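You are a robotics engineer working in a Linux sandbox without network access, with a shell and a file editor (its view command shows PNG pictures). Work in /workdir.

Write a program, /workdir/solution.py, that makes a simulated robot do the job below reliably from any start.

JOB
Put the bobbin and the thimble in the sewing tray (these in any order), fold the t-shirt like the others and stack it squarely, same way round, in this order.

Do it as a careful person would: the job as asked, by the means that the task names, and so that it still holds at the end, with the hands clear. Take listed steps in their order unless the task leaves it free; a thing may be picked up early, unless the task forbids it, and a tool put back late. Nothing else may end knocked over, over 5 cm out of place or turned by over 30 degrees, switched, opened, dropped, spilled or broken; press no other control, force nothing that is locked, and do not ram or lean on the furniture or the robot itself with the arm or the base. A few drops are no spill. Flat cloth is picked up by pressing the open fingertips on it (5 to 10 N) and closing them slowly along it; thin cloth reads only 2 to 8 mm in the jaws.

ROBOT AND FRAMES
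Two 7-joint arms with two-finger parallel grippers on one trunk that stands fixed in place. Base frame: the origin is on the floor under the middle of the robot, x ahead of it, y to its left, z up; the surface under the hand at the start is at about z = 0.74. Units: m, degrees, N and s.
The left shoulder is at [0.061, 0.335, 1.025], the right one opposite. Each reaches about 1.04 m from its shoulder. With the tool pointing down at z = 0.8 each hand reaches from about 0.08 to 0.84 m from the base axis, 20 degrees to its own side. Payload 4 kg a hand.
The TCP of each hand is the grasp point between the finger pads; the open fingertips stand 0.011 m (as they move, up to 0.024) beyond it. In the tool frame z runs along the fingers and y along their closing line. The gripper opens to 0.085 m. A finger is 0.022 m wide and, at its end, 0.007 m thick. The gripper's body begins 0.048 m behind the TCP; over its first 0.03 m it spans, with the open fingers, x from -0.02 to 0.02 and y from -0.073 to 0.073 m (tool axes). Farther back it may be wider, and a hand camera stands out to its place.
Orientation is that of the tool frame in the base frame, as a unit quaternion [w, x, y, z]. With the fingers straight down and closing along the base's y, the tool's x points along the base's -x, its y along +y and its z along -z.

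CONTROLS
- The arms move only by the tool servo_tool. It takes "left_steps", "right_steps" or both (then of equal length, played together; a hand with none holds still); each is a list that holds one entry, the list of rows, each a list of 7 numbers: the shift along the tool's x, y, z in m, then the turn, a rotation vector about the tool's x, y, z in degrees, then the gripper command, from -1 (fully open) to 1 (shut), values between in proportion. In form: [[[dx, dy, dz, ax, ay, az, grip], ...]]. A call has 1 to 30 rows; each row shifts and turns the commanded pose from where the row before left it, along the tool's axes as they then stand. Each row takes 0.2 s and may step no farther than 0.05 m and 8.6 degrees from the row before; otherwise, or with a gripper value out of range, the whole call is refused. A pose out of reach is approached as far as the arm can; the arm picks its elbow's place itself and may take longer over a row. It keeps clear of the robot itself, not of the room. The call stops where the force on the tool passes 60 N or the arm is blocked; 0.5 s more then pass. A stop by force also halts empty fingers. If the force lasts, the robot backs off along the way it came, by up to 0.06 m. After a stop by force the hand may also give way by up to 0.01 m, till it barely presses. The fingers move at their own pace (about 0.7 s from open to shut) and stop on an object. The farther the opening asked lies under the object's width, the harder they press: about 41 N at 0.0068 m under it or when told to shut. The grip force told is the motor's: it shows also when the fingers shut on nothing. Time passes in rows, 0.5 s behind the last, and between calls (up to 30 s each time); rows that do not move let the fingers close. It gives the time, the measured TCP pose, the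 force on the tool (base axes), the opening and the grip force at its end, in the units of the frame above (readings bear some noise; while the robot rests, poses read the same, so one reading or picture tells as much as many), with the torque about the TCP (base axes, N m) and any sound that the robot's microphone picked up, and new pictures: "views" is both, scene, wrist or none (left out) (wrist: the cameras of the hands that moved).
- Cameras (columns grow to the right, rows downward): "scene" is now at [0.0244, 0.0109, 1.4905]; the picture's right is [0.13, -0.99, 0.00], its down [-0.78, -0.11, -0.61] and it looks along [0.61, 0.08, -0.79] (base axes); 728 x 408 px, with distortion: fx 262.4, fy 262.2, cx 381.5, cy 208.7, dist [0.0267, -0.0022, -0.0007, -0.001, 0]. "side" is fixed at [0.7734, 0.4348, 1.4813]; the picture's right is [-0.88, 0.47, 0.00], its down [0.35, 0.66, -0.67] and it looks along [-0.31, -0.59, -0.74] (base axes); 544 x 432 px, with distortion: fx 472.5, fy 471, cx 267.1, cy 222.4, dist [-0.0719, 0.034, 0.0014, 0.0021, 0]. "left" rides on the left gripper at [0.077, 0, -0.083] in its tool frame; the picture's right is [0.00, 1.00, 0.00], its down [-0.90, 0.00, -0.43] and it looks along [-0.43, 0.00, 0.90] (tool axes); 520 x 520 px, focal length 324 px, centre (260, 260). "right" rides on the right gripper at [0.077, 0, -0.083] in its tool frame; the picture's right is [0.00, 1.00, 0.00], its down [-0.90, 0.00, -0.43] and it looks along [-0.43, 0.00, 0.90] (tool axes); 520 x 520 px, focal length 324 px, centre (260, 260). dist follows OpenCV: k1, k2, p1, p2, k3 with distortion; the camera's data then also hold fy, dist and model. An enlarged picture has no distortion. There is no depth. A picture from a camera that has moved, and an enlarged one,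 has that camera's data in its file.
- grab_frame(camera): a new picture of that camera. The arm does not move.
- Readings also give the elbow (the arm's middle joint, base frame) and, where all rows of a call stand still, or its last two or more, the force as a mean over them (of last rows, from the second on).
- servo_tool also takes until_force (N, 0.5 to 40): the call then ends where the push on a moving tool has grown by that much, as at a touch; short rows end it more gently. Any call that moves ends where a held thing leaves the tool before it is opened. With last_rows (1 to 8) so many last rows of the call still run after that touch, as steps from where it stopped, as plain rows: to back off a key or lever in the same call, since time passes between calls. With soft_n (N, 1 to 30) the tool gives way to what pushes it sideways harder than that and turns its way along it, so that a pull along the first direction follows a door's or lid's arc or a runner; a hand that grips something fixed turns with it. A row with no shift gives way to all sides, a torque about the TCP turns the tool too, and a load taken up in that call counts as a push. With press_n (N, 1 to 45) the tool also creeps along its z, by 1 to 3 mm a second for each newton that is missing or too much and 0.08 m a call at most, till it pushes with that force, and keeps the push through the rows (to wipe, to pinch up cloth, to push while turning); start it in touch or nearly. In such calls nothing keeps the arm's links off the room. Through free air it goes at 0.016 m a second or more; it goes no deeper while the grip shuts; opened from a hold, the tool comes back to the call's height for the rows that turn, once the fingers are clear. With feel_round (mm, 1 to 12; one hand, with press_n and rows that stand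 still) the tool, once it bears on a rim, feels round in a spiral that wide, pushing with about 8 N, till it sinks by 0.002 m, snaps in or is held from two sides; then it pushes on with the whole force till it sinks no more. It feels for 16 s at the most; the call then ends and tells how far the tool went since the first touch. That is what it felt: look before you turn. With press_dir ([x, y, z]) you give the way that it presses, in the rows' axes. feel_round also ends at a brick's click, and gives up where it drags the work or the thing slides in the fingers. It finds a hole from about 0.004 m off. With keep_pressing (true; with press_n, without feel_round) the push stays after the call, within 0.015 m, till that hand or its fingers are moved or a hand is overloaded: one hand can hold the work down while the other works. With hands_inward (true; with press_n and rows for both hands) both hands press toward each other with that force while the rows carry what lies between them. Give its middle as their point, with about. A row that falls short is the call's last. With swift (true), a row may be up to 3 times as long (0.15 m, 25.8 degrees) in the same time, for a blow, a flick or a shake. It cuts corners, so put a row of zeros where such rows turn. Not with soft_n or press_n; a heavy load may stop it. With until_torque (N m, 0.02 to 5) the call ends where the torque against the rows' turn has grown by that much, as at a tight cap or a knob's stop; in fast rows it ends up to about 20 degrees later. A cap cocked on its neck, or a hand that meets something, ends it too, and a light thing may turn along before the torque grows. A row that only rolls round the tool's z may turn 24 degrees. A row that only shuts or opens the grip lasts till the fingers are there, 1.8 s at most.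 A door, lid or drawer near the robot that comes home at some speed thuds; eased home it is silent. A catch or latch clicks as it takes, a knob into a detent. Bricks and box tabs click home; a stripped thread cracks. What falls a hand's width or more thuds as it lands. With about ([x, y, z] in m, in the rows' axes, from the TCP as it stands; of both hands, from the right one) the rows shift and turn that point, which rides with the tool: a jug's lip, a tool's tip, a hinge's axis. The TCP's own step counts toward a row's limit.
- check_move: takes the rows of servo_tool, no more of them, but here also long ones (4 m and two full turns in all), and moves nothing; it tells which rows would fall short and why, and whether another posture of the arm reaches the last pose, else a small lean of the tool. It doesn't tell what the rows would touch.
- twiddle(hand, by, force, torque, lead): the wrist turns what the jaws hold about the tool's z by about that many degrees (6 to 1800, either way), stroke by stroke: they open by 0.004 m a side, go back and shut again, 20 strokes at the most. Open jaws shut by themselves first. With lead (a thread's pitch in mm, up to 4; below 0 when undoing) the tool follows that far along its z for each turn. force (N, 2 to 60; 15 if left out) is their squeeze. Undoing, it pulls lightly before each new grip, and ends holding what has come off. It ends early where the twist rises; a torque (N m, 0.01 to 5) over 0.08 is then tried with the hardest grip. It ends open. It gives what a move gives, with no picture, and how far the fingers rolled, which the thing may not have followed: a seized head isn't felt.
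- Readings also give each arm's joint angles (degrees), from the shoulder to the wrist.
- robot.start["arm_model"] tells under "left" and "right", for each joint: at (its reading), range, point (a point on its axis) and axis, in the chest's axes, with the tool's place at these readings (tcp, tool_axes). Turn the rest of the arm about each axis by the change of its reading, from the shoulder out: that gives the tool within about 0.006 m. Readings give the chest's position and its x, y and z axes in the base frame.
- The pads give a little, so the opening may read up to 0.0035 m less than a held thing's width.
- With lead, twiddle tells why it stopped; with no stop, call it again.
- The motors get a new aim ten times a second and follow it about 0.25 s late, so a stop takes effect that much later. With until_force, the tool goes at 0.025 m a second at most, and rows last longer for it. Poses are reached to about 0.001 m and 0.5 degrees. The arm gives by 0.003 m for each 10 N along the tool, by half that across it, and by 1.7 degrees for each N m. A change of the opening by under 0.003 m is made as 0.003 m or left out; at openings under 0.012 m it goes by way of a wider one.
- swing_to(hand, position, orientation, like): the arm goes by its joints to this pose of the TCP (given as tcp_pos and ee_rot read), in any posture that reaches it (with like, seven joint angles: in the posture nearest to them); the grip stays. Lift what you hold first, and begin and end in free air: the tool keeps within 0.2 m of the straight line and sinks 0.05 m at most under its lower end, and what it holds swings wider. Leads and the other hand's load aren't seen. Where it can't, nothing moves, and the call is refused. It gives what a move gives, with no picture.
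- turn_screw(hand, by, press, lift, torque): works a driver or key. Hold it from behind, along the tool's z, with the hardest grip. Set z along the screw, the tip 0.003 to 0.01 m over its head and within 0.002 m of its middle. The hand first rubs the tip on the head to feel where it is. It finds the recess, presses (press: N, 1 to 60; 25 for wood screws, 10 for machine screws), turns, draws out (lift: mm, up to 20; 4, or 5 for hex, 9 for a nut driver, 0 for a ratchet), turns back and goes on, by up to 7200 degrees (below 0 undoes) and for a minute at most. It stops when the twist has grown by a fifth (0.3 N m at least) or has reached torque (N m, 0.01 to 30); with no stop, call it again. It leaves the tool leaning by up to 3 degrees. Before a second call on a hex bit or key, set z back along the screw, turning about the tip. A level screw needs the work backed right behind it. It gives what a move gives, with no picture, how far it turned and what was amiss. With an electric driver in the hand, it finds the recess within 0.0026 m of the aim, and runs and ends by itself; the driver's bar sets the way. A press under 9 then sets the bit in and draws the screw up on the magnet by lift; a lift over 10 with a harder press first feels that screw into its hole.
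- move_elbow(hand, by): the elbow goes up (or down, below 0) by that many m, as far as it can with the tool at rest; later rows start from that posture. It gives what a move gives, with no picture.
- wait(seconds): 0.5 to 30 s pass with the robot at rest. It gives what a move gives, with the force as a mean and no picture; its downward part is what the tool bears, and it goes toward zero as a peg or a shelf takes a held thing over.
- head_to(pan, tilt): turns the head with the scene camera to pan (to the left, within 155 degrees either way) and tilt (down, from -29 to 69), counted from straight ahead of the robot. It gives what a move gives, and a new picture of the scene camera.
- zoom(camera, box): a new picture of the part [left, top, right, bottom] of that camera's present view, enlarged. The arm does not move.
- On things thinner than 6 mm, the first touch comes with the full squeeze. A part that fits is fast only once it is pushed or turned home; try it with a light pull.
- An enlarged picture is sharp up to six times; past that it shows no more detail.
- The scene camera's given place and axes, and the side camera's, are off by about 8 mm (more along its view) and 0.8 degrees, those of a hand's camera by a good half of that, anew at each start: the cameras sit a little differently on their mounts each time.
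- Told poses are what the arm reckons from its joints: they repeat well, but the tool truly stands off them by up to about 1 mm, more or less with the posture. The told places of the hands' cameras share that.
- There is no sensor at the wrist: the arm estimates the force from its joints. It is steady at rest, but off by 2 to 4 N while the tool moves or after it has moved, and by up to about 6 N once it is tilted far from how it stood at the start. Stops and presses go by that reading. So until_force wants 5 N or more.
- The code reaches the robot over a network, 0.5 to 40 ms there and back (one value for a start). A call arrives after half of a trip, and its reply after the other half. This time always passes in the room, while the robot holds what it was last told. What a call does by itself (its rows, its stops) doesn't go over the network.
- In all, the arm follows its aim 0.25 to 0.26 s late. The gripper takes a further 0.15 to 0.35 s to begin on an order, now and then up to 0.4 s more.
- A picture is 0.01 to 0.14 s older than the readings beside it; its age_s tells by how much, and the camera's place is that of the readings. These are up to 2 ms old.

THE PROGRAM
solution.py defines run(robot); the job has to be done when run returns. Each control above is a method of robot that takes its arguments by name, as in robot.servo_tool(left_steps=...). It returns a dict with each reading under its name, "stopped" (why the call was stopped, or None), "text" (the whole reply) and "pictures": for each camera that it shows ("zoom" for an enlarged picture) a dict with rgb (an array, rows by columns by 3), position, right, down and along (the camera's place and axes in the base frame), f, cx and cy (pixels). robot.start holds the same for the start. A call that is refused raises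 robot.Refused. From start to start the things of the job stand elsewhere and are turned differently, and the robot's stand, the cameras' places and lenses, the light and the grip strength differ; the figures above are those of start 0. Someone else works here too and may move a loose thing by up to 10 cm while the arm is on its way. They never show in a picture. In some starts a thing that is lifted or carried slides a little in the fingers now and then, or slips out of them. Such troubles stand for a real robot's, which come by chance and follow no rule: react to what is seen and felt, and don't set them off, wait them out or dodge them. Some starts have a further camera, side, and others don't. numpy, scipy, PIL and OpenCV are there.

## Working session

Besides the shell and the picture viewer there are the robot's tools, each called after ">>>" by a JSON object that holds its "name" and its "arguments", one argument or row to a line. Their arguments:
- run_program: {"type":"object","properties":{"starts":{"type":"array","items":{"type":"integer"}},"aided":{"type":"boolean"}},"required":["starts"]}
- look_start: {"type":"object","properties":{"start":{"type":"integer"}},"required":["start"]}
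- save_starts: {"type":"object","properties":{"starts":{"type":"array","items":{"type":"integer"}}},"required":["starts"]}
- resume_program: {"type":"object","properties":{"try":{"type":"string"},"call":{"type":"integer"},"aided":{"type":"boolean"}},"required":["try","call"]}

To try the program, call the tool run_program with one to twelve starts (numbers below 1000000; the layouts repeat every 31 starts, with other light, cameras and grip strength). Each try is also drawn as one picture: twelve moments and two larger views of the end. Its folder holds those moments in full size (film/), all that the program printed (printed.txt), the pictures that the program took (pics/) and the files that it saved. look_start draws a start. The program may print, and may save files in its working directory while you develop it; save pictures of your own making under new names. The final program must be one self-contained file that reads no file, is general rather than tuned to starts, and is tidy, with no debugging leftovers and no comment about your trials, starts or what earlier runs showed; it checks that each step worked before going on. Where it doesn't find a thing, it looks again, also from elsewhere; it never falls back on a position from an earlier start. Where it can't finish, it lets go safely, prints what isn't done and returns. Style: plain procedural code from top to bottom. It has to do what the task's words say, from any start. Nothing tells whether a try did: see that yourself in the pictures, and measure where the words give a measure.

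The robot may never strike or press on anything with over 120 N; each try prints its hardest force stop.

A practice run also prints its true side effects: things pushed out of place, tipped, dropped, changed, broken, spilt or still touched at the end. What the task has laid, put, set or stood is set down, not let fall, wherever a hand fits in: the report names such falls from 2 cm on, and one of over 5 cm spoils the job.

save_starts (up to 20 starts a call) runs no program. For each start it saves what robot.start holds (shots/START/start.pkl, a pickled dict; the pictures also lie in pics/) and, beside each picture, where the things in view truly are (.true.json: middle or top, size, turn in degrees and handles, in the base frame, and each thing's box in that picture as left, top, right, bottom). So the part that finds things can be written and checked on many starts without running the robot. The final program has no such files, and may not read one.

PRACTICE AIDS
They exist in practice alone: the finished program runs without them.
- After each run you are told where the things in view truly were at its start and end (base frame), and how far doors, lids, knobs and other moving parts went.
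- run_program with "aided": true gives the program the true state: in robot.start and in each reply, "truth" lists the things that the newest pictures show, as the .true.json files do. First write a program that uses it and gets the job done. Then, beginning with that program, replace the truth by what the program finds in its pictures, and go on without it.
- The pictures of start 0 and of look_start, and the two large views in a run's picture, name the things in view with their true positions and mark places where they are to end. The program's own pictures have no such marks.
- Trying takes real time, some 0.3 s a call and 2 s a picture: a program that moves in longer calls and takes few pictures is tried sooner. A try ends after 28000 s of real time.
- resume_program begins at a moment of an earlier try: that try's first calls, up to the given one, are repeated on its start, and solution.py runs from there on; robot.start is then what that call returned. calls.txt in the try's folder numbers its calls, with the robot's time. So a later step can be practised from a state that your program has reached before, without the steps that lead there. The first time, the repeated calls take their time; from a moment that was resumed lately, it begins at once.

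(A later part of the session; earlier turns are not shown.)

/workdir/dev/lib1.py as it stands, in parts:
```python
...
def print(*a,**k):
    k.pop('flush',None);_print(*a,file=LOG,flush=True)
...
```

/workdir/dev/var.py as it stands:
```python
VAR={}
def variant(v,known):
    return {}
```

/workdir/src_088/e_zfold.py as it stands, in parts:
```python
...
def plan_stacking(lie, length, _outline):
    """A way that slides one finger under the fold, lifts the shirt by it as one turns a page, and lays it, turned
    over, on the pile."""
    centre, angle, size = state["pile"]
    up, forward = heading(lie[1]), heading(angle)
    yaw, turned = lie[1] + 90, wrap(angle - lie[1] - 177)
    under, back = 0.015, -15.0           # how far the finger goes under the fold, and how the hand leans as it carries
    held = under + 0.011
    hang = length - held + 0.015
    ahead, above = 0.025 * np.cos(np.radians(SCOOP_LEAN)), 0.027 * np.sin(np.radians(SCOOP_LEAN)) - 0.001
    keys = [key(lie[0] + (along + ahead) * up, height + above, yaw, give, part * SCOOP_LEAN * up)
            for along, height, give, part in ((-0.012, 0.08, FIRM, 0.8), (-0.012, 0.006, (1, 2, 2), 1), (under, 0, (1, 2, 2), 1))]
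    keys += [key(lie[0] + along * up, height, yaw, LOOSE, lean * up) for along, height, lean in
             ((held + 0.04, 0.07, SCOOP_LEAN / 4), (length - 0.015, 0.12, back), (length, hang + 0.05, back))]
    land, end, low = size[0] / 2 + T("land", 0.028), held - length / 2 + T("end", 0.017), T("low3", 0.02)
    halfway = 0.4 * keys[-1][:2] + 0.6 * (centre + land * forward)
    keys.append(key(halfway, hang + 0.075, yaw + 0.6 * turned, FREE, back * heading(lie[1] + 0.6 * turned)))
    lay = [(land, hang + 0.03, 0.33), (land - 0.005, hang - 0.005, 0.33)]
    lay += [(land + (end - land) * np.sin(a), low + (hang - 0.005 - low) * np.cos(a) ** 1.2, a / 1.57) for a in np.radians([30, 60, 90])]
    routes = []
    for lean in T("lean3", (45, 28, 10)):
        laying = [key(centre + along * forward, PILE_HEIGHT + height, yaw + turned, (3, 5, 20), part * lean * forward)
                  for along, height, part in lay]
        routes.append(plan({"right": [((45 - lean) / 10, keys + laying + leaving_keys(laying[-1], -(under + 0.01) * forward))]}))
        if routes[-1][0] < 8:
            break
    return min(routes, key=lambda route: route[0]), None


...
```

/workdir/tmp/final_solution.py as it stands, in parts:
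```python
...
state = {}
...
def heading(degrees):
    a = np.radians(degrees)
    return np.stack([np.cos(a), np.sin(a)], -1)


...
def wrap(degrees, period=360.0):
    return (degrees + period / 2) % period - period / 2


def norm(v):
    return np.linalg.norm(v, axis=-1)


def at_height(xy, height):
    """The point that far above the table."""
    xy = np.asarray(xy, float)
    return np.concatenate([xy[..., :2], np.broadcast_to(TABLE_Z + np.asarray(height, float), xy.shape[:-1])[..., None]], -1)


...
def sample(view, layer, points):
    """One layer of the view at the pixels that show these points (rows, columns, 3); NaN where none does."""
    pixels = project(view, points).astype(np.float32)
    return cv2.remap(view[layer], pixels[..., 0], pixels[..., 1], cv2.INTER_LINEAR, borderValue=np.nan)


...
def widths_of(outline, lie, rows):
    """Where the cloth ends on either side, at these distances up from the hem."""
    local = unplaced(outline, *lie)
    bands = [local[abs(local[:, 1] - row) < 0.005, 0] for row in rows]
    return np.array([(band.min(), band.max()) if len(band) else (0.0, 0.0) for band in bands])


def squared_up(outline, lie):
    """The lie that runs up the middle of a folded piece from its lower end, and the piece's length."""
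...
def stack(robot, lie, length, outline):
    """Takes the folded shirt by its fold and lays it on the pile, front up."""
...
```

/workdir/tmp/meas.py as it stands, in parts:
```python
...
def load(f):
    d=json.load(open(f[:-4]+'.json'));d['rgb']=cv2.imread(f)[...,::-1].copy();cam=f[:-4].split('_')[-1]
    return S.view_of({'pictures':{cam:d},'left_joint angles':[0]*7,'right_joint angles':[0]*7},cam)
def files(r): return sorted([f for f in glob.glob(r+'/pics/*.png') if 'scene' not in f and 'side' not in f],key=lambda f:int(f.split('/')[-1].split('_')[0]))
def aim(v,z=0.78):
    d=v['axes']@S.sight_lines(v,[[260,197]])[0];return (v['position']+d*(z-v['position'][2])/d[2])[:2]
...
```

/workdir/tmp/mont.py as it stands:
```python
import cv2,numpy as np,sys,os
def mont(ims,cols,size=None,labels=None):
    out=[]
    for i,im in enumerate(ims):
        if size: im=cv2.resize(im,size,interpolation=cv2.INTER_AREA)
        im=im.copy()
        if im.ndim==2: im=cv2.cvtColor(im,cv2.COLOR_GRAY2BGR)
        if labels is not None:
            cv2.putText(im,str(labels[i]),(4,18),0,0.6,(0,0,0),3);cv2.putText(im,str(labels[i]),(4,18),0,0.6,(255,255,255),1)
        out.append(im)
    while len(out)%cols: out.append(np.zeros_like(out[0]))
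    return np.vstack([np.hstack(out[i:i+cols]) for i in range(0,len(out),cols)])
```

>>> {"name": "run_program", "arguments": {
  "starts": [980,981,982,983,984,985,986,987,988,989,990,991]
}}

```text
start 980: the program ran to its end; ended at 492 s after 193 calls; force stops 0; side effects: none; picture: runs/088_start980/film.png
truly, at the start (base frame, m): bobbin middle [0.47, -0.067, 0.759], turned 98.0 degrees; tee tray top [0.482, 0.09, 0.744], turned 0.0 degrees; thimble middle [0.314, 0.005, 0.751], turned -105.0 degrees; baby t-shirt middle [0.557, -0.185, 0.763], its own corners (two of the hem, then the upper outer ends) [[0.61, -0.237, 0.775], [0.458, -0.23, 0.742], [0.548, -0.088, 0.741], [0.63, -0.22, 0.767]], the middle of its top edge [0.621, -0.234, 0.742], 25% lying open; end cheek middle [0.405, 0.225, 0.771], turned 0.0 degrees; reel divider middle [0.443, 0.24, 0.771], turned 0.0 degrees; reel divider middle [0.481, 0.24, 0.771], turned 0.0 degrees; reel divider middle [0.367, 0.24, 0.771], turned 0.0 degrees; end cheek middle [0.519, 0.225, 0.771], turned 0.0 degrees; sewing tray middle [0.482, 0.09, 0.754], turned 0.0 degrees; upright holder middle [0.462, 0.24, 0.747], turned 0.0 degrees; reel divider middle [0.557, 0.24, 0.771], turned 0.0 degrees; folded baby t-shirt middle [0.453, -0.436, 0.77], turned -92.0 degrees; folded baby t-shirt middle [0.461, -0.436, 0.75], turned -95.0 degrees; rod knob middle [0.367, 0.425, 0.759], turned -180.0 degrees; guide bar middle [0.336, 0.425, 0.764], turned -180.0 degrees
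truly, at the end (base frame, m): bobbin middle [0.46, 0.095, 0.763], turned 151.0 degrees; tee tray top [0.482, 0.09, 0.744], turned 0.0 degrees; thimble middle [0.508, 0.089, 0.755], turned -60.0 degrees; baby t-shirt middle [0.453, -0.444, 0.794], its own corners (two of the hem, then the upper outer ends) [[0.544, -0.438, 0.784], [0.527, -0.484, 0.794], [0.445, -0.428, 0.795], [0.475, -0.488, 0.791]], the middle of its top edge [0.534, -0.463, 0.795], 26% lying open; reel rod middle [0.4, 0.428, 0.764], turned -180.0 degrees; folded baby t-shirt middle [0.453, -0.436, 0.77], turned -92.0 degrees; guide bar middle [0.336, 0.425, 0.764], turned -180.0 degrees; rod knob middle [0.367, 0.425, 0.759], turned -180.0 degrees; rod holder middle [0.367, 0.425, 0.752], turned -90.0 degrees; folded baby t-shirt middle [0.461, -0.436, 0.75], turned -95.0 degrees; dispenser board middle [0.531, 0.425, 0.75], turned -90.0 degrees; reel divider middle [0.367, 0.24, 0.771], turned 0.0 degrees; reel divider middle [0.443, 0.24, 0.771], turned 0.0 degrees; end cheek middle [0.405, 0.225, 0.771], turned 0.0 degrees; reel divider middle [0.481, 0.24, 0.771], turned 0.0 degrees; upright holder middle [0.462, 0.24, 0.747], turned 0.0 degrees

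start 981: the program ran to its end; ended at 503 s after 191 calls; force stops 0; side effects: none; picture: runs/088_start981/film.png
truly, at the start (base frame, m): bobbin middle [0.319, -0.24, 0.759], turned 73.0 degrees; tee tray top [0.482, 0.09, 0.744], turned 0.0 degrees; thimble middle [0.449, -0.155, 0.751], turned -93.0 degrees; baby t-shirt middle [0.54, -0.131, 0.763], its own corners (two of the hem, then the upper outer ends) [[0.599, -0.176, 0.775], [0.448, -0.187, 0.742], [0.52, -0.036, 0.741], [0.618, -0.157, 0.767]], the middle of its top edge [0.61, -0.172, 0.742], 25% lying open; folded baby t-shirt middle [0.452, -0.389, 0.77], turned -75.0 degrees; folded baby t-shirt middle [0.46, -0.378, 0.75], turned -78.0 degrees; sewing tray middle [0.482, 0.09, 0.754], turned 0.0 degrees; reel divider middle [0.443, 0.24, 0.771], turned 0.0 degrees; end cheek middle [0.405, 0.225, 0.771], turned 0.0 degrees; reel divider middle [0.481, 0.24, 0.771], turned 0.0 degrees; end cheek middle [0.519, 0.225, 0.771], turned 0.0 degrees; reel divider middle [0.367, 0.24, 0.771], turned 0.0 degrees; reel divider middle [0.557, 0.24, 0.771], turned 0.0 degrees; upright holder middle [0.462, 0.24, 0.747], turned 0.0 degrees
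truly, at the end (base frame, m): bobbin middle [0.455, 0.089, 0.763], turned 28.0 degrees; tee tray top [0.482, 0.09, 0.744], turned 0.0 degrees; thimble middle [0.51, 0.09, 0.755], turned -84.0 degrees; baby t-shirt middle [0.424, -0.392, 0.793], its own corners (two of the hem, then the upper outer ends) [[0.485, -0.357, 0.789], [0.518, -0.398, 0.787], [0.421, -0.374, 0.801], [0.441, -0.383, 0.789]], the middle of its top edge [0.503, -0.36, 0.787], 26% lying open; reel rod middle [0.4, 0.428, 0.764], turned -180.0 degrees; guide bar middle [0.336, 0.425, 0.764], turned -180.0 degrees; rod knob middle [0.367, 0.425, 0.759], turned -180.0 degrees; folded baby t-shirt middle [0.454, -0.392, 0.77], turned -78.0 degrees; rod holder middle [0.367, 0.425, 0.752], turned -90.0 degrees; folded baby t-shirt middle [0.462, -0.381, 0.75], turned -81.0 degrees; dispenser board middle [0.531, 0.425, 0.75], turned -90.0 degrees; reel divider middle [0.367, 0.24, 0.771], turned 0.0 degrees; reel divider middle [0.443, 0.24, 0.771], turned 0.0 degrees; end cheek middle [0.405, 0.225, 0.771], turned 0.0 degrees; reel divider middle [0.481, 0.24, 0.771], turned 0.0 degrees; upright holder middle [0.462, 0.24, 0.747], turned 0.0 degrees

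start 982: the program ran to its end; ended at 472 s after 194 calls; force stops 0; side effects: none; picture: runs/088_start982/film.png
truly, at the start (base frame, m): bobbin middle [0.373, -0.018, 0.759], turned -72.0 degrees; tee tray top [0.482, 0.09, 0.744], turned 0.0 degrees; thimble middle [0.292, -0.212, 0.751], turned -24.0 degrees; baby t-shirt middle [0.571, -0.199, 0.763], its own corners (two of the hem, then the upper outer ends) [[0.602, -0.266, 0.775], [0.462, -0.206, 0.742], [0.596, -0.105, 0.741], [0.627, -0.258, 0.767]], the middle of its top edge [0.613, -0.267, 0.742], 25% lying open; folded baby t-shirt middle [0.533, -0.379, 0.77], turned -116.0 degrees; sewing tray middle [0.482, 0.09, 0.754], turned 0.0 degrees; folded baby t-shirt middle [0.542, -0.382, 0.75], turned -118.0 degrees; reel divider middle [0.443, 0.24, 0.771], turned 0.0 degrees; end cheek middle [0.405, 0.225, 0.771], turned 0.0 degrees; reel divider middle [0.481, 0.24, 0.771], turned 0.0 degrees; end cheek middle [0.519, 0.225, 0.771], turned 0.0 degrees; reel divider middle [0.367, 0.24, 0.771], turned 0.0 degrees; reel divider middle [0.557, 0.24, 0.771], turned 0.0 degrees; upright holder middle [0.462, 0.24, 0.747], turned 0.0 degrees
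truly, at the end (base frame, m): bobbin middle [0.455, 0.088, 0.763], turned -169.0 degrees; tee tray top [0.482, 0.09, 0.744], turned 0.0 degrees; thimble middle [0.508, 0.089, 0.755], turned 38.0 degrees; baby t-shirt middle [0.52, -0.377, 0.794], its own corners (two of the hem, then the upper outer ends) [[0.615, -0.368, 0.782], [0.573, -0.446, 0.789], [0.51, -0.365, 0.8], [0.506, -0.379, 0.789]], the middle of its top edge [0.595, -0.415, 0.783], 28% lying open; reel rod middle [0.4, 0.428, 0.764], turned -180.0 degrees; guide bar middle [0.336, 0.425, 0.764], turned -180.0 degrees; rod knob middle [0.368, 0.425, 0.759], turned -180.0 degrees; rod holder middle [0.367, 0.425, 0.752], turned -90.0 degrees; folded baby t-shirt middle [0.534, -0.379, 0.77], turned -116.0 degrees; dispenser board middle [0.531, 0.425, 0.75], turned -90.0 degrees; folded baby t-shirt middle [0.542, -0.382, 0.75], turned -118.0 degrees; reel divider middle [0.367, 0.24, 0.771], turned 0.0 degrees; reel divider middle [0.443, 0.24, 0.771], turned 0.0 degrees; end cheek middle [0.405, 0.225, 0.771], turned 0.0 degrees; reel divider middle [0.481, 0.24, 0.771], turned 0.0 degrees; upright holder middle [0.462, 0.24, 0.747], turned 0.0 degrees

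start 983: the program ran to its end; ended at 530 s after 201 calls; force stops 0; side effects: none; picture: runs/088_start983/film.png
truly, at the start (base frame, m): bobbin middle [0.503, -0.214, 0.759], turned -82.0 degrees; tee tray top [0.632, 0.04, 0.744], turned 0.0 degrees; thimble middle [0.487, -0.042, 0.751], turned 37.0 degrees; baby t-shirt middle [0.743, -0.249, 0.763], its own corners (two of the hem, then the upper outer ends) [[0.774, -0.316, 0.775], [0.635, -0.257, 0.742], [0.768, -0.155, 0.741], [0.799, -0.308, 0.767]], the middle of its top edge [0.786, -0.317, 0.742], 25% lying open; reel divider middle [0.517, 0.19, 0.771], turned 0.0 degrees; end cheek middle [0.555, 0.175, 0.771], turned 0.0 degrees; folded baby t-shirt middle [0.56, -0.446, 0.77], turned -62.0 degrees; reel divider middle [0.593, 0.19, 0.771], turned 0.0 degrees; reel divider middle [0.631, 0.19, 0.771], turned 0.0 degrees; folded baby t-shirt middle [0.565, -0.435, 0.75], turned -64.0 degrees; upright holder middle [0.612, 0.19, 0.747], turned 0.0 degrees; end cheek middle [0.669, 0.175, 0.771], turned 0.0 degrees; sewing tray middle [0.632, 0.04, 0.754], turned 0.0 degrees; reel divider middle [0.707, 0.19, 0.771], turned 0.0 degrees; guide bar middle [0.486, 0.375, 0.764], turned -180.0 degrees; rod knob middle [0.517, 0.375, 0.759], turned -180.0 degrees
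truly, at the end (base frame, m): bobbin middle [0.606, 0.042, 0.763], turned -96.0 degrees; tee tray top [0.632, 0.04, 0.744], turned 0.0 degrees; thimble middle [0.659, 0.04, 0.755], turned 82.0 degrees; baby t-shirt middle [0.564, -0.439, 0.795], its own corners (two of the hem, then the upper outer ends) [[0.625, -0.382, 0.782], [0.653, -0.443, 0.793], [0.547, -0.421, 0.808], [0.593, -0.446, 0.802]], the middle of its top edge [0.649, -0.415, 0.785], 28% lying open; guide bar middle [0.486, 0.375, 0.764], turned -180.0 degrees; rod knob middle [0.517, 0.375, 0.759], turned -180.0 degrees; folded baby t-shirt middle [0.56, -0.446, 0.77], turned -62.0 degrees; reel rod middle [0.55, 0.378, 0.764], turned -180.0 degrees; rod holder middle [0.517, 0.375, 0.752], turned -90.0 degrees; folded baby t-shirt middle [0.565, -0.435, 0.75], turned -64.0 degrees; reel divider middle [0.517, 0.19, 0.771], turned 0.0 degrees; end cheek middle [0.555, 0.175, 0.771], turned 0.0 degrees; dispenser board middle [0.681, 0.375, 0.75], turned -90.0 degrees; reel divider middle [0.593, 0.19, 0.771], turned 0.0 degrees

start 984: the program ran to its end; ended at 576 s after 214 calls; force stops 0; side effects: none; picture: runs/088_start984/film.png
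truly, at the start (base frame, m): bobbin middle [0.505, -0.071, 0.759], turned 177.0 degrees; tee tray top [0.514, 0.072, 0.744], turned -19.0 degrees; thimble middle [0.439, -0.172, 0.751], turned 119.0 degrees; baby t-shirt middle [0.731, -0.208, 0.763], its own corners (two of the hem, then the upper outer ends) [[0.793, -0.247, 0.775], [0.644, -0.273, 0.742], [0.702, -0.115, 0.741], [0.81, -0.227, 0.767]], the middle of its top edge [0.804, -0.243, 0.742], 25% lying open; reel divider middle [0.517, 0.24, 0.771], turned 0.0 degrees; sewing tray middle [0.514, 0.072, 0.754], turned -19.0 degrees; end cheek middle [0.555, 0.225, 0.771], turned 0.0 degrees; reel divider middle [0.593, 0.24, 0.771], turned 0.0 degrees; reel divider middle [0.631, 0.24, 0.771], turned 0.0 degrees; upright holder middle [0.612, 0.24, 0.747], turned 0.0 degrees; folded baby t-shirt middle [0.667, -0.394, 0.77], turned -121.0 degrees; end cheek middle [0.669, 0.225, 0.771], turned 0.0 degrees; folded baby t-shirt middle [0.675, -0.395, 0.75], turned -124.0 degrees; reel divider middle [0.707, 0.24, 0.771], turned 0.0 degrees; guide bar middle [0.486, 0.425, 0.764], turned -180.0 degrees; rod knob middle [0.517, 0.425, 0.759], turned -180.0 degrees
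truly, at the end (base frame, m): bobbin middle [0.541, 0.063, 0.763], turned 166.0 degrees; tee tray top [0.514, 0.072, 0.744], turned -19.0 degrees; thimble middle [0.49, 0.079, 0.755], turned 70.0 degrees; baby t-shirt middle [0.661, -0.399, 0.793], its own corners (two of the hem, then the upper outer ends) [[0.758, -0.395, 0.785], [0.677, -0.506, 0.778], [0.664, -0.375, 0.8], [0.657, -0.397, 0.787]], the middle of its top edge [0.727, -0.457, 0.782], 30% lying open; guide bar middle [0.486, 0.425, 0.764], turned -180.0 degrees; rod knob middle [0.517, 0.425, 0.759], turned -180.0 degrees; reel rod middle [0.55, 0.428, 0.764], turned -180.0 degrees; rod holder middle [0.517, 0.425, 0.752], turned -90.0 degrees; reel divider middle [0.517, 0.24, 0.771], turned 0.0 degrees; end cheek middle [0.555, 0.225, 0.771], turned 0.0 degrees; folded baby t-shirt middle [0.667, -0.394, 0.77], turned -121.0 degrees; reel divider middle [0.593, 0.24, 0.771], turned 0.0 degrees; folded baby t-shirt middle [0.675, -0.395, 0.75], turned -124.0 degrees; dispenser board middle [0.681, 0.425, 0.75], turned -90.0 degrees; reel divider middle [0.631, 0.24, 0.771], turned 0.0 degrees; upright holder middle [0.612, 0.24, 0.747], turned 0.0 degrees

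start 985: the program ran to its end; ended at 456 s after 196 calls; force stops 0; side effects: none; picture: runs/088_start985/film.png
truly, at the start (base frame, m): bobbin middle [0.526, -0.02, 0.759], turned 74.0 degrees; tee tray top [0.482, 0.09, 0.744], turned 0.0 degrees; thimble middle [0.277, -0.133, 0.751], turned -174.0 degrees; baby t-shirt middle [0.555, -0.17, 0.763], its own corners (two of the hem, then the upper outer ends) [[0.618, -0.208, 0.775], [0.469, -0.236, 0.742], [0.524, -0.078, 0.741], [0.634, -0.188, 0.767]], the middle of its top edge [0.628, -0.203, 0.742], 25% lying open; folded baby t-shirt middle [0.621, -0.421, 0.77], turned -85.0 degrees; folded baby t-shirt middle [0.631, -0.414, 0.75], turned -88.0 degrees; sewing tray middle [0.482, 0.09, 0.754], turned 0.0 degrees; reel divider middle [0.443, 0.24, 0.771], turned 0.0 degrees; end cheek middle [0.405, 0.225, 0.771], turned 0.0 degrees; reel divider middle [0.481, 0.24, 0.771], turned 0.0 degrees; end cheek middle [0.519, 0.225, 0.771], turned 0.0 degrees; reel divider middle [0.367, 0.24, 0.771], turned 0.0 degrees; reel divider middle [0.557, 0.24, 0.771], turned 0.0 degrees; upright holder middle [0.462, 0.24, 0.747], turned 0.0 degrees
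truly, at the end (base frame, m): bobbin middle [0.511, 0.091, 0.763], turned 126.0 degrees; tee tray top [0.482, 0.09, 0.744], turned 0.0 degrees; thimble middle [0.458, 0.091, 0.755], turned -114.0 degrees; baby t-shirt middle [0.603, -0.426, 0.793], its own corners (two of the hem, then the upper outer ends) [[0.679, -0.391, 0.787], [0.679, -0.459, 0.786], [0.606, -0.411, 0.798], [0.607, -0.451, 0.79]], the middle of its top edge [0.689, -0.427, 0.782], 28% lying open; reel rod middle [0.4, 0.428, 0.764], turned -180.0 degrees; guide bar middle [0.336, 0.425, 0.764], turned -180.0 degrees; rod knob middle [0.367, 0.425, 0.759], turned -180.0 degrees; rod holder middle [0.367, 0.425, 0.752], turned -90.0 degrees; dispenser board middle [0.531, 0.425, 0.75], turned -90.0 degrees; reel divider middle [0.367, 0.24, 0.771], turned 0.0 degrees; reel divider middle [0.443, 0.24, 0.771], turned 0.0 degrees; end cheek middle [0.405, 0.225, 0.771], turned 0.0 degrees; reel divider middle [0.481, 0.24, 0.771], turned 0.0 degrees; folded baby t-shirt middle [0.622, -0.421, 0.77], turned -85.0 degrees; upright holder middle [0.462, 0.24, 0.747], turned 0.0 degrees; end cheek middle [0.519, 0.225, 0.771], turned 0.0 degrees

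start 986: the program ran to its end; ended at 559 s after 205 calls; force stops 0; side effects: none; picture: runs/088_start986/film.png
truly, at the start (base frame, m): bobbin middle [0.509, 0.111, 0.759], turned 71.0 degrees; tee tray top [0.632, 0.14, 0.744], turned 0.0 degrees; thimble middle [0.559, -0.156, 0.751], turned -14.0 degrees; baby t-shirt middle [0.706, -0.128, 0.763], its own corners (two of the hem, then the upper outer ends) [[0.765, -0.172, 0.775], [0.614, -0.186, 0.742], [0.683, -0.033, 0.741], [0.783, -0.153, 0.767]], the middle of its top edge [0.776, -0.167, 0.742], 25% lying open; folded baby t-shirt middle [0.58, -0.339, 0.77], turned -66.0 degrees; folded baby t-shirt middle [0.586, -0.327, 0.75], turned -68.0 degrees; reel divider middle [0.517, 0.29, 0.771], turned 0.0 degrees; end cheek middle [0.555, 0.275, 0.771], turned 0.0 degrees; sewing tray middle [0.632, 0.14, 0.754], turned 0.0 degrees; reel divider middle [0.593, 0.29, 0.771], turned 0.0 degrees; reel divider middle [0.631, 0.29, 0.771], turned 0.0 degrees; upright holder middle [0.612, 0.29, 0.747], turned 0.0 degrees; end cheek middle [0.669, 0.275, 0.771], turned 0.0 degrees
truly, at the end (base frame, m): bobbin middle [0.606, 0.14, 0.763], turned 55.0 degrees; tee tray top [0.632, 0.14, 0.744], turned 0.0 degrees; thimble middle [0.661, 0.139, 0.755], turned 30.0 degrees; baby t-shirt middle [0.567, -0.338, 0.793], its own corners (two of the hem, then the upper outer ends) [[0.641, -0.282, 0.782], [0.637, -0.336, 0.793], [0.562, -0.352, 0.794], [0.57, -0.359, 0.79]], the middle of its top edge [0.65, -0.326, 0.783], 27% lying open; guide bar middle [0.485, 0.475, 0.764], turned -180.0 degrees; rod knob middle [0.517, 0.475, 0.759], turned -180.0 degrees; rod holder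 middle [0.517, 0.475, 0.752], turned -90.0 degrees; folded baby t-shirt middle [0.581, -0.339, 0.77], turned -66.0 degrees; reel rod middle [0.549, 0.478, 0.764], turned -180.0 degrees; reel divider middle [0.517, 0.29, 0.771], turned 0.0 degrees; folded baby t-shirt middle [0.586, -0.327, 0.75], turned -68.0 degrees; end cheek middle [0.555, 0.275, 0.771], turned 0.0 degrees; reel divider middle [0.593, 0.29, 0.771], turned 0.0 degrees; reel divider middle [0.631, 0.29, 0.771], turned 0.0 degrees; upright holder middle [0.612, 0.29, 0.747], turned 0.0 degrees; dispenser board middle [0.681, 0.475, 0.75], turned -90.0 degrees

start 987: the program ran to its end; ended at 535 s after 190 calls; force stops 0; side effects: none; picture: runs/088_start987/film.png
truly, at the start (base frame, m): bobbin middle [0.392, 0.112, 0.759], turned 57.0 degrees; tee tray top [0.532, 0.14, 0.744], turned 0.0 degrees; thimble middle [0.526, 0.027, 0.751], turned -56.0 degrees; baby t-shirt middle [0.612, -0.066, 0.763], its own corners (two of the hem, then the upper outer ends) [[0.678, -0.099, 0.775], [0.531, -0.138, 0.742], [0.575, 0.024, 0.741], [0.693, -0.078, 0.767]], the middle of its top edge [0.688, -0.094, 0.742], 25% lying open; folded baby t-shirt middle [0.504, -0.336, 0.77], turned -52.0 degrees; folded baby t-shirt middle [0.506, -0.329, 0.75], turned -54.0 degrees; end cheek middle [0.455, 0.275, 0.771], turned 0.0 degrees; reel divider middle [0.417, 0.29, 0.771], turned 0.0 degrees; reel divider middle [0.493, 0.29, 0.771], turned 0.0 degrees; reel divider middle [0.531, 0.29, 0.771], turned 0.0 degrees; sewing tray middle [0.532, 0.14, 0.754], turned 0.0 degrees; end cheek middle [0.569, 0.275, 0.771], turned 0.0 degrees; upright holder middle [0.512, 0.29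, 0.747], turned 0.0 degrees; reel divider middle [0.607, 0.29, 0.771], turned 0.0 degrees; guide bar middle [0.386, 0.475, 0.764], turned -180.0 degrees; rod knob middle [0.418, 0.475, 0.759], turned -180.0 degrees
truly, at the end (base frame, m): bobbin middle [0.504, 0.138, 0.763], turned 101.0 degrees; tee tray top [0.532, 0.14, 0.744], turned 0.0 degrees; thimble middle [0.559, 0.139, 0.755], turned -17.0 degrees; baby t-shirt middle [0.494, -0.342, 0.792], its own corners (two of the hem, then the upper outer ends) [[0.541, -0.277, 0.782], [0.594, -0.344, 0.792], [0.484, -0.333, 0.792], [0.507, -0.353, 0.795]], the middle of its top edge [0.57, -0.328, 0.797], 31% lying open; guide bar middle [0.386, 0.475, 0.764], turned -180.0 degrees; rod knob middle [0.418, 0.475, 0.759], turned -180.0 degrees; folded baby t-shirt middle [0.5, -0.338, 0.77], turned -52.0 degrees; reel rod middle [0.45, 0.478, 0.764], turned -180.0 degrees; rod holder middle [0.417, 0.475, 0.752], turned -90.0 degrees; folded baby t-shirt middle [0.505, -0.33, 0.75], turned -54.0 degrees; reel divider middle [0.417, 0.29, 0.771], turned 0.0 degrees; end cheek middle [0.455, 0.275, 0.771], turned 0.0 degrees; reel divider middle [0.493, 0.29, 0.771], turned 0.0 degrees; reel divider middle [0.531, 0.29, 0.771], turned 0.0 degrees; dispenser board middle [0.581, 0.475, 0.75], turned -90.0 degrees; upright holder middle [0.512, 0.29, 0.747], turned 0.0 degrees

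start 988: the program ran to its end; ended at 476 s after 198 calls; force stops 0; side effects: none; picture: runs/088_start988/film.png
truly, at the start (base frame, m): bobbin middle [0.446, -0.043, 0.759], turned -171.0 degrees; tee tray top [0.632, 0.14, 0.744], turned 0.0 degrees; thimble middle [0.57, -0.016, 0.751], turned -139.0 degrees; baby t-shirt middle [0.721, -0.153, 0.763], its own corners (two of the hem, then the upper outer ends) [[0.777, -0.201, 0.775], [0.626, -0.204, 0.742], [0.706, -0.056, 0.741], [0.797, -0.183, 0.767]], the middle of its top edge [0.788, -0.197, 0.742], 25% lying open; reel divider middle [0.517, 0.29, 0.771], turned 0.0 degrees; end cheek middle [0.555, 0.275, 0.771], turned 0.0 degrees; sewing tray middle [0.632, 0.14, 0.754], turned 0.0 degrees; reel divider middle [0.593, 0.29, 0.771], turned 0.0 degrees; reel divider middle [0.631, 0.29, 0.771], turned 0.0 degrees; folded baby t-shirt middle [0.653, -0.346, 0.77], turned -103.0 degrees; upright holder middle [0.612, 0.29, 0.747], turned 0.0 degrees; end cheek middle [0.669, 0.275, 0.771], turned 0.0 degrees; folded baby t-shirt middle [0.661, -0.352, 0.75], turned -105.0 degrees; reel divider middle [0.707, 0.29, 0.771], turned 0.0 degrees
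truly, at the end (base frame, m): bobbin middle [0.604, 0.14, 0.763], turned -111.0 degrees; tee tray top [0.632, 0.14, 0.744], turned 0.0 degrees; thimble middle [0.657, 0.14, 0.755], turned -108.0 degrees; baby t-shirt middle [0.649, -0.341, 0.794], its own corners (two of the hem, then the upper outer ends) [[0.75, -0.338, 0.79], [0.706, -0.396, 0.789], [0.641, -0.33, 0.797], [0.647, -0.375, 0.789]], the middle of its top edge [0.729, -0.375, 0.784], 27% lying open; guide bar middle [0.486, 0.475, 0.764], turned -180.0 degrees; rod knob middle [0.518, 0.475, 0.759], turned -180.0 degrees; rod holder middle [0.517, 0.475, 0.752], turned -90.0 degrees; reel rod middle [0.55, 0.478, 0.764], turned -180.0 degrees; reel divider middle [0.517, 0.29, 0.771], turned 0.0 degrees; end cheek middle [0.555, 0.275, 0.771], turned 0.0 degrees; folded baby t-shirt middle [0.653, -0.346, 0.77], turned -103.0 degrees; reel divider middle [0.593, 0.29, 0.771], turned 0.0 degrees; folded baby t-shirt middle [0.661, -0.352, 0.75], turned -105.0 degrees; reel divider middle [0.631, 0.29, 0.771], turned 0.0 degrees; upright holder middle [0.612, 0.29, 0.747], turned 0.0 degrees; dispenser board middle [0.681, 0.475, 0.75], turned -90.0 degrees

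start 989: the program ran to its end; ended at 538 s after 199 calls; force stops 0; side effects: none; picture: runs/088_start989/film.png
truly, at the start (base frame, m): bobbin middle [0.439, -0.126, 0.759], turned -131.0 degrees; tee tray top [0.482, -0.01, 0.744], turned 0.0 degrees; thimble middle [0.322, -0.237, 0.751], turned -17.0 degrees; baby t-shirt middle [0.578, -0.232, 0.763], its own corners (two of the hem, then the upper outer ends) [[0.611, -0.298, 0.775], [0.47, -0.242, 0.742], [0.601, -0.138, 0.741], [0.636, -0.29, 0.767]], the middle of its top edge [0.622, -0.299, 0.742], 25% lying open; end cheek middle [0.405, 0.125, 0.771], turned 0.0 degrees; reel divider middle [0.367, 0.14, 0.771], turned 0.0 degrees; reel divider middle [0.443, 0.14, 0.771], turned 0.0 degrees; reel divider middle [0.481, 0.14, 0.771], turned 0.0 degrees; sewing tray middle [0.482, -0.01, 0.754], turned 0.0 degrees; upright holder middle [0.462, 0.14, 0.747], turned 0.0 degrees; end cheek middle [0.519, 0.125, 0.771], turned 0.0 degrees; reel divider middle [0.557, 0.14, 0.771], turned 0.0 degrees; folded baby t-shirt middle [0.589, -0.487, 0.77], turned -111.0 degrees; folded baby t-shirt middle [0.597, -0.492, 0.75], turned -113.0 degrees; guide bar middle [0.336, 0.325, 0.764], turned -180.0 degrees; rod knob middle [0.368, 0.325, 0.759], turned -180.0 degrees
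truly, at the end (base frame, m): bobbin middle [0.457, -0.011, 0.763], turned -161.0 degrees; tee tray top [0.482, -0.01, 0.744], turned 0.0 degrees; thimble middle [0.51, -0.01, 0.755], turned -31.0 degrees; baby t-shirt middle [0.582, -0.489, 0.794], its own corners (two of the hem, then the upper outer ends) [[0.658, -0.476, 0.782], [0.619, -0.553, 0.785], [0.593, -0.486, 0.796], [0.576, -0.524, 0.795]], the middle of its top edge [0.668, -0.53, 0.78], 29% lying open; reel rod middle [0.4, 0.328, 0.764], turned -180.0 degrees; guide bar middle [0.336, 0.325, 0.764], turned -180.0 degrees; rod knob middle [0.368, 0.325, 0.759], turned -180.0 degrees; rod holder middle [0.367, 0.325, 0.752], turned -90.0 degrees; folded baby t-shirt middle [0.589, -0.487, 0.77], turned -111.0 degrees; dispenser board middle [0.531, 0.325, 0.75], turned -90.0 degrees; folded baby t-shirt middle [0.597, -0.492, 0.75], turned -113.0 degrees; reel divider middle [0.367, 0.14, 0.771], turned 0.0 degrees; reel divider middle [0.443, 0.14, 0.771], turned 0.0 degrees; end cheek middle [0.405, 0.125, 0.771], turned 0.0 degrees; reel divider middle [0.481, 0.14, 0.771], turned 0.0 degrees; upright holder middle [0.462, 0.14, 0.747], turned 0.0 degrees

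start 990: the program ran to its end; ended at 444 s after 184 calls; force stops 0; side effects: none; picture: runs/088_start990/film.png
truly, at the start (base frame, m): bobbin middle [0.423, -0.184, 0.759], turned 71.0 degrees; tee tray top [0.532, 0.14, 0.744], turned 0.0 degrees; thimble middle [0.377, 0.05, 0.751], turned 158.0 degrees; baby t-shirt middle [0.541, -0.134, 0.763], its own corners (two of the hem, then the upper outer ends) [[0.577, -0.199, 0.775], [0.434, -0.149, 0.742], [0.561, -0.039, 0.741], [0.601, -0.19, 0.767]], the middle of its top edge [0.588, -0.2, 0.742], 25% lying open; reel divider middle [0.493, 0.29, 0.771], turned 0.0 degrees; reel divider middle [0.531, 0.29, 0.771], turned 0.0 degrees; end cheek middle [0.455, 0.275, 0.771], turned 0.0 degrees; end cheek middle [0.569, 0.275, 0.771], turned 0.0 degrees; sewing tray middle [0.532, 0.14, 0.754], turned 0.0 degrees; reel divider middle [0.417, 0.29, 0.771], turned 0.0 degrees; reel divider middle [0.607, 0.29, 0.771], turned 0.0 degrees; upright holder middle [0.512, 0.29, 0.747], turned 0.0 degrees; folded baby t-shirt middle [0.596, -0.312, 0.77], turned -98.0 degrees; folded baby t-shirt middle [0.604, -0.317, 0.75], turned -101.0 degrees; rod knob middle [0.418, 0.475, 0.759], turned -180.0 degrees; guide bar middle [0.386, 0.475, 0.764], turned -180.0 degrees
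truly, at the end (base frame, m): bobbin middle [0.508, 0.141, 0.763], turned 57.0 degrees; tee tray top [0.532, 0.14, 0.744], turned 0.0 degrees; thimble middle [0.56, 0.139, 0.755], turned -158.0 degrees; baby t-shirt middle [0.6, -0.313, 0.794], its own corners (two of the hem, then the upper outer ends) [[0.675, -0.287, 0.785], [0.654, -0.372, 0.781], [0.612, -0.303, 0.801], [0.62, -0.333, 0.793]], the middle of its top edge [0.685, -0.325, 0.779], 28% lying open; guide bar middle [0.386, 0.475, 0.764], turned -180.0 degrees; rod knob middle [0.418, 0.475, 0.759], turned -180.0 degrees; reel rod middle [0.45, 0.478, 0.764], turned -180.0 degrees; rod holder middle [0.417, 0.475, 0.752], turned -90.0 degrees; reel divider middle [0.417, 0.29, 0.771], turned 0.0 degrees; end cheek middle [0.455, 0.275, 0.771], turned 0.0 degrees; reel divider middle [0.493, 0.29, 0.771], turned 0.0 degrees; folded baby t-shirt middle [0.596, -0.312, 0.77], turned -98.0 degrees; reel divider middle [0.531, 0.29, 0.771], turned 0.0 degrees; dispenser board middle [0.581, 0.475, 0.75], turned -90.0 degrees; upright holder middle [0.512, 0.29, 0.747], turned 0.0 degrees; folded baby t-shirt middle [0.604, -0.317, 0.75], turned -101.0 degrees

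start 991: the program ran to its end; ended at 431 s after 172 calls; force stops 0; side effects: none; picture: runs/088_start991/film.png
truly, at the start (base frame, m): bobbin middle [0.572, -0.074, 0.759], turned -116.0 degrees; tee tray top [0.515, 0.064, 0.744], turned -86.0 degrees; thimble middle [0.431, 0.122, 0.751], turned 62.0 degrees; baby t-shirt middle [0.634, -0.157, 0.763], its own corners (two of the hem, then the upper outer ends) [[0.689, -0.207, 0.775], [0.538, -0.207, 0.742], [0.621, -0.061, 0.741], [0.709, -0.19, 0.767]], the middle of its top edge [0.7, -0.204, 0.742], 25% lying open; sewing tray middle [0.515, 0.064, 0.754], turned -86.0 degrees; end cheek middle [0.555, 0.275, 0.771], turned 0.0 degrees; reel divider middle [0.517, 0.29, 0.771], turned 0.0 degrees; reel divider middle [0.593, 0.29, 0.771], turned 0.0 degrees; reel divider middle [0.631, 0.29, 0.771], turned 0.0 degrees; upright holder middle [0.612, 0.29, 0.747], turned 0.0 degrees; end cheek middle [0.669, 0.275, 0.771], turned 0.0 degrees; reel divider middle [0.707, 0.29, 0.771], turned 0.0 degrees; guide bar middle [0.485, 0.475, 0.764], turned -180.0 degrees; rod knob middle [0.517, 0.475, 0.759], turned -180.0 degrees; rod holder middle [0.517, 0.475, 0.752], turned -90.0 degrees; reel rod middle [0.549, 0.478, 0.764], turned -180.0 degrees
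truly, at the end (base frame, m): bobbin middle [0.518, 0.036, 0.763], turned 172.0 degrees; tee tray top [0.515, 0.064, 0.744], turned -86.0 degrees; thimble middle [0.515, 0.091, 0.755], turned 6.0 degrees; baby t-shirt middle [0.702, -0.349, 0.796], its own corners (two of the hem, then the upper outer ends) [[0.759, -0.304, 0.783], [0.761, -0.373, 0.788], [0.705, -0.335, 0.807], [0.725, -0.364, 0.792]], the middle of its top edge [0.791, -0.322, 0.774], 26% lying open; guide bar middle [0.485, 0.475, 0.764], turned -180.0 degrees; rod knob middle [0.517, 0.475, 0.759], turned -180.0 degrees; rod holder middle [0.517, 0.475, 0.752], turned -90.0 degrees; reel rod middle [0.549, 0.478, 0.764], turned -180.0 degrees; reel divider middle [0.517, 0.29, 0.771], turned 0.0 degrees; end cheek middle [0.555, 0.275, 0.771], turned 0.0 degrees; reel divider middle [0.593, 0.29, 0.771], turned 0.0 degrees; reel divider middle [0.631, 0.29, 0.771], turned 0.0 degrees; upright holder middle [0.612, 0.29, 0.747], turned 0.0 degrees; folded baby t-shirt middle [0.702, -0.35, 0.77], turned -79.0 degrees; dispenser board middle [0.681, 0.475, 0.75], turned -90.0 degrees; folded baby t-shirt middle [0.71, -0.338, 0.75], turned -81.0 degrees
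```

```bash
cd /workdir; python3 tmp/meas.py 088 all 330 4; cat runs/088_*/printed.txt | sort | uniq -c
```

```text
980 pile [164. 158.] beyond left,right,fold,collar mm [-3. 14.  2. 20.] turn -6 size [168. 160.]
981 pile [164. 158.] beyond left,right,fold,collar mm [10. -1. 33.  2.] turn 6 size [181. 157.]
982 pile [163. 156.] beyond left,right,fold,collar mm [ 3.  5.  9. 12.] turn -1 size [169. 158.]
983 pile [164. 158.] beyond left,right,fold,collar mm [ 8.  1. -1. 26.] turn -5 size [176. 156.]
984 pile [164. 158.] beyond left,right,fold,collar mm [ 6. 16.  4. 28.] turn -6 size [168. 168.]
985 pile [164. 157.] beyond left,right,fold,collar mm [-1. 11. 17.  6.] turn -4 size [172. 156.]
986 pile [164. 158.] beyond left,right,fold,collar mm [12.  5. 18. 17.] turn -9 size [174. 158.]
987 pile [167. 159.] beyond left,right,fold,collar mm [ 8. 15. 15. 24.] turn -13 size [176. 177.]
988 pile [164. 159.] beyond left,right,fold,collar mm [ 4.  8. 11. 31.] turn -12 size [170. 158.]
989 pile [164. 158.] beyond left,right,fold,collar mm [ 2. 10.  8. 20.] turn -4 size [176. 156.]
990 pile [166. 159.] beyond left,right,fold,collar mm [ 2.  5.  1. 18.] turn 1 size [173. 162.]
991 pile [164. 158.] beyond left,right,fold,collar mm [-0. -1.  5. 23.] turn 2 size [175. 148.]
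```

View /workdir/tmp/a.png

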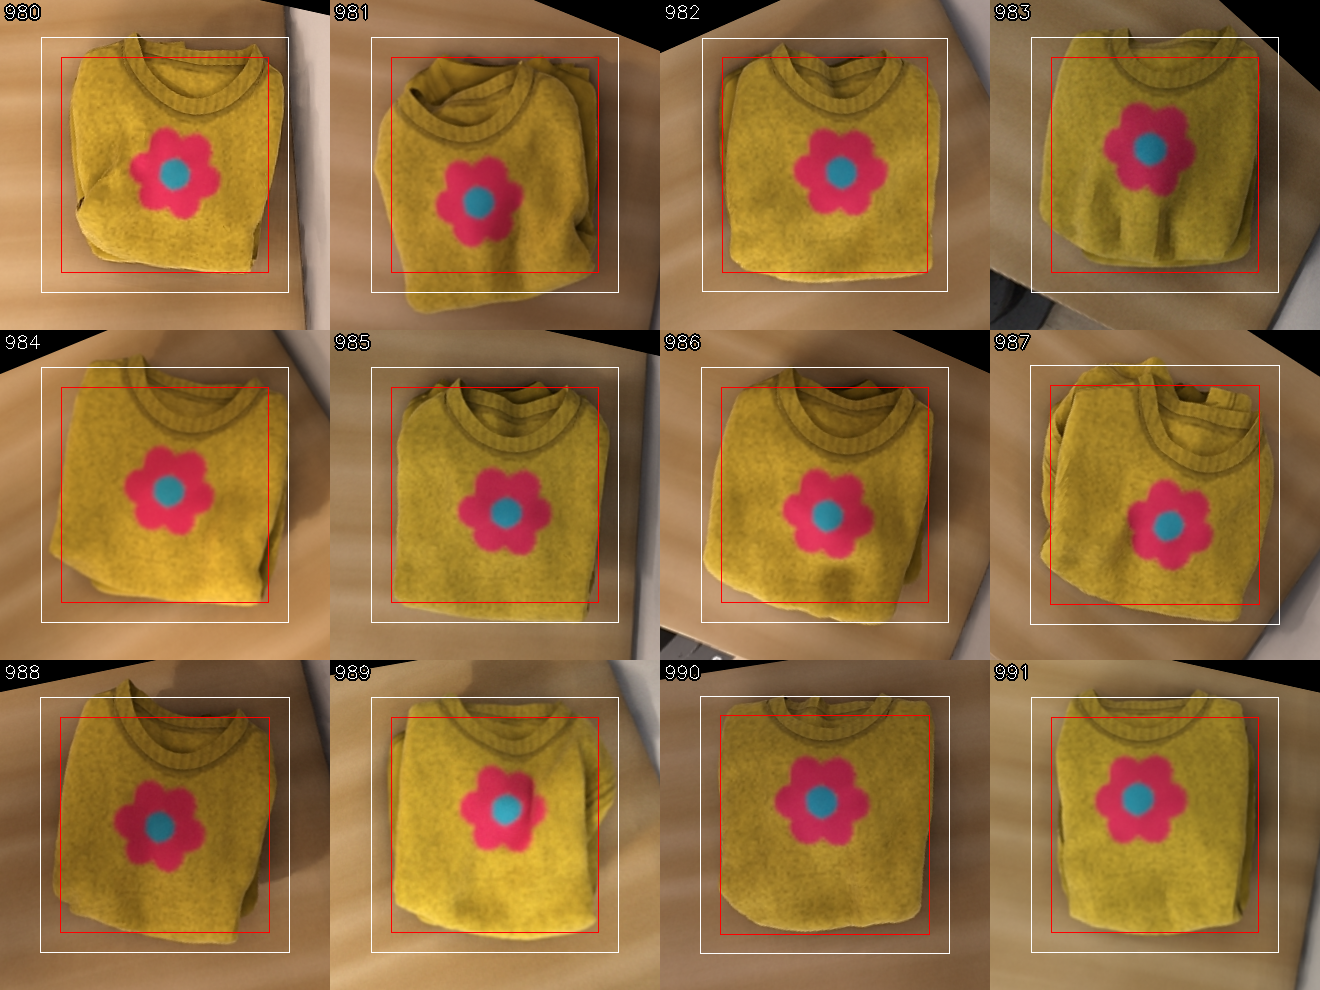

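```bash
cd /workdir; cat > tmp/sl.py <<'E'
import sys; sys.path.insert(0,'/workdir/tmp')
from meas import *
for b in sys.argv[1:]:
  for r in sorted(glob.glob(f'/workdir/runs/{b}_*'),key=lambda r:int(r.split('start')[-1])):
    fs=files(r);S.state.update(mount={},casts={});name=r.split('start')[-1]
    vs=[load(f) for f in fs[-14:]];c0=aim(vs[-1]);strip=None;bund=[]
    for v in vs[:-2]:
        c=aim(v,0.745)
        if S.norm(c-c0)<0.07: continue
        u=np.arange(-0.22,0.22,0.0015);G=c+np.stack(np.meshgrid(u,u),-1)
        m=(np.nan_to_num(S.sample(v,'cloth',S.at_height(G,0.013)))>0.5)&(S.norm(G-c0)>0.115)
        m=cv2.morphologyEx(m.astype(np.uint8),cv2.MORPH_OPEN,np.ones((3,3)))
        cs=cv2.findContours(m,0,1)[0]
        if not cs: continue
        o=max(cs,key=cv2.contourArea)[:,0];P=G[o[:,1],o[:,0]].astype(np.float32)
        (x,y),(w,h),a=cv2.minAreaRect(P);cc=np.array([x,y])
        if S.norm(cc-c)>0.09: continue
        if max(w,h)>0.27 and min(w,h)<0.21:
            a=a if w>h else a+90
            strip=a+180*(S.heading(a)[1]<0)
        elif max(w,h)<0.23 and min(w,h)>0.11 and strip is not None: bund.append((P,cc,a))
    out=[]
    for P,cc,a in bund[-2:]:
        a=strip+S.wrap(a-strip,90);lie,length=S.squared_up(P,(cc,a))
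        ys=np.linspace(-0.05,0.05,11);e=S.widths_of(P,(lie[0],lie[1]+90),ys)
        out.append([-np.degrees(np.polyfit(ys,e[:,0],1)[0]),S.wrap(lie[1]-strip),length*1000])
    print(b,name,*(np.mean(out,0).round(1) if out else []),flush=True)
E
cp solution.py tmp/final_solution.py; (timeout 80 python3 tmp/sl.py 088 086 > tmp/d1.txt & timeout 80 python3 tmp/sl.py 087 084 > tmp/d2.txt; wait); python3 - <<'E'
import numpy as np
T={'088':dict(zip(range(980,992),np.array([-6,6,-1,-5,-6,-4,-9,-13,-12,-4,1,2])-1)),
'087':dict(zip([962,968,969,970,971,972,973,974,976,977,978,979],[-2,-14,1,-3,1,3,0,-5,-1,4,-5,-4])),
'086':dict(zip([957,958,959,960,961,963,964,965,966,967],[-1,2,-4,-10,-2,1,-2,-3,-1,-4])),
'084':dict(zip([945,946,947,948,951,952,953,954,955,956],[0,-5,-1,1,2,2,1,-3,1,-2]))}
R=[]
for l in open('/workdir/tmp/d1.txt').readlines()+open('/workdir/tmp/d2.txt').readlines():
    p=l.split()
    if len(p)==5 and int(p[1]) in T[p[0]]: R.append([int(p[1]),T[p[0]][int(p[1])],float(p[2]),float(p[3])])
R=np.array(R);print(len(R));print(R[np.argsort(R[:,1])].tolist());print(np.corrcoef(R[:,1:].T).round(2),np.polyfit(R[:,2],R[:,1],1),R[:,1].mean(),R[:,1].std())
E
```

```text
44
[[987.0, -14.0, 12.0, 21.4], [968.0, -14.0, 3.6, 0.8], [988.0, -13.0, 3.3, 26.8], [960.0, -10.0, 4.9, 10.4], [986.0, -10.0, 1.1, 32.3], [980.0, -7.0, 6.1, -2.1], [984.0, -7.0, 3.1, 5.6], [983.0, -6.0, 0.3, -43.8], [989.0, -5.0, -0.3, 40.7], [985.0, -5.0, 2.1, 18.2], [974.0, -5.0, 2.0, 12.9], [978.0, -5.0, 0.1, 38.9], [946.0, -5.0, 1.5, -4.5], [979.0, -4.0, 0.6, 31.3], [967.0, -4.0, 7.0, 3.9], [959.0, -4.0, 1.9, -44.5], [954.0, -3.0, -1.5, -0.7], [965.0, -3.0, -3.8, -34.1], [970.0, -3.0, 2.3, 28.9], [956.0, -2.0, 0.4, -12.0], [962.0, -2.0, 0.4, -10.2], [964.0, -2.0, 1.5, -22.0], [961.0, -2.0, 6.6, 19.9],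 [982.0, -2.0, 1.0, -30.8], [957.0, -1.0, 0.8, 26.1], [966.0, -1.0, 3.2, 42.0], [947.0, -1.0, 0.8, 37.2], [976.0, -1.0, 7.3, 18.6], [973.0, 0.0, -0.3, 4.7], [945.0, 0.0, 3.9, 19.1], [990.0, 0.0, -1.7, 39.7], [969.0, 1.0, 3.3, 5.7], [953.0, 1.0, 2.5, -2.7], [955.0, 1.0, 2.6, -42.2], [971.0, 1.0, 4.8, 1.5], [948.0, 1.0, 0.5, 33.8], [963.0, 1.0, 2.1, -1.3], [991.0, 1.0, 0.5, -1.0], [952.0, 2.0, 1.3, 5.8], [958.0, 2.0, 0.4, 40.1], [951.0, 2.0, -4.4, -28.3], [972.0, 3.0, -4.0, 37.0], [977.0, 4.0, -5.7, -4.2], [981.0, 5.0, 2.9, -6.7]]
[[ 1.   -0.45 -0.09]
 [-0.45  1.    0.12]
 [-0.09  0.12  1.  ]] [-0.62479214 -1.54297739] -2.6363636363636362 4.477676493099909
```

```bash
cd /workdir; sed -i 's/wrap(angle - lie\[1\] - 177)/wrap(angle - lie[1] - 175)/' src/e_zfold.py; cp tmp/var_empty.py dev/var.py; python3 final.py; python3 tmp/unused.py; diff solution.py tmp/sol_088.py; cp solution.py tmp/sol_089.py
```

```text
1678 lines
plan_stacking unused {'_outline'}
undefined set()
[]
1546c1546
<     yaw, turned = lie[1] + 90, wrap(angle - lie[1] - 175)
---
>     yaw, turned = lie[1] + 90, wrap(angle - lie[1] - 177)
```

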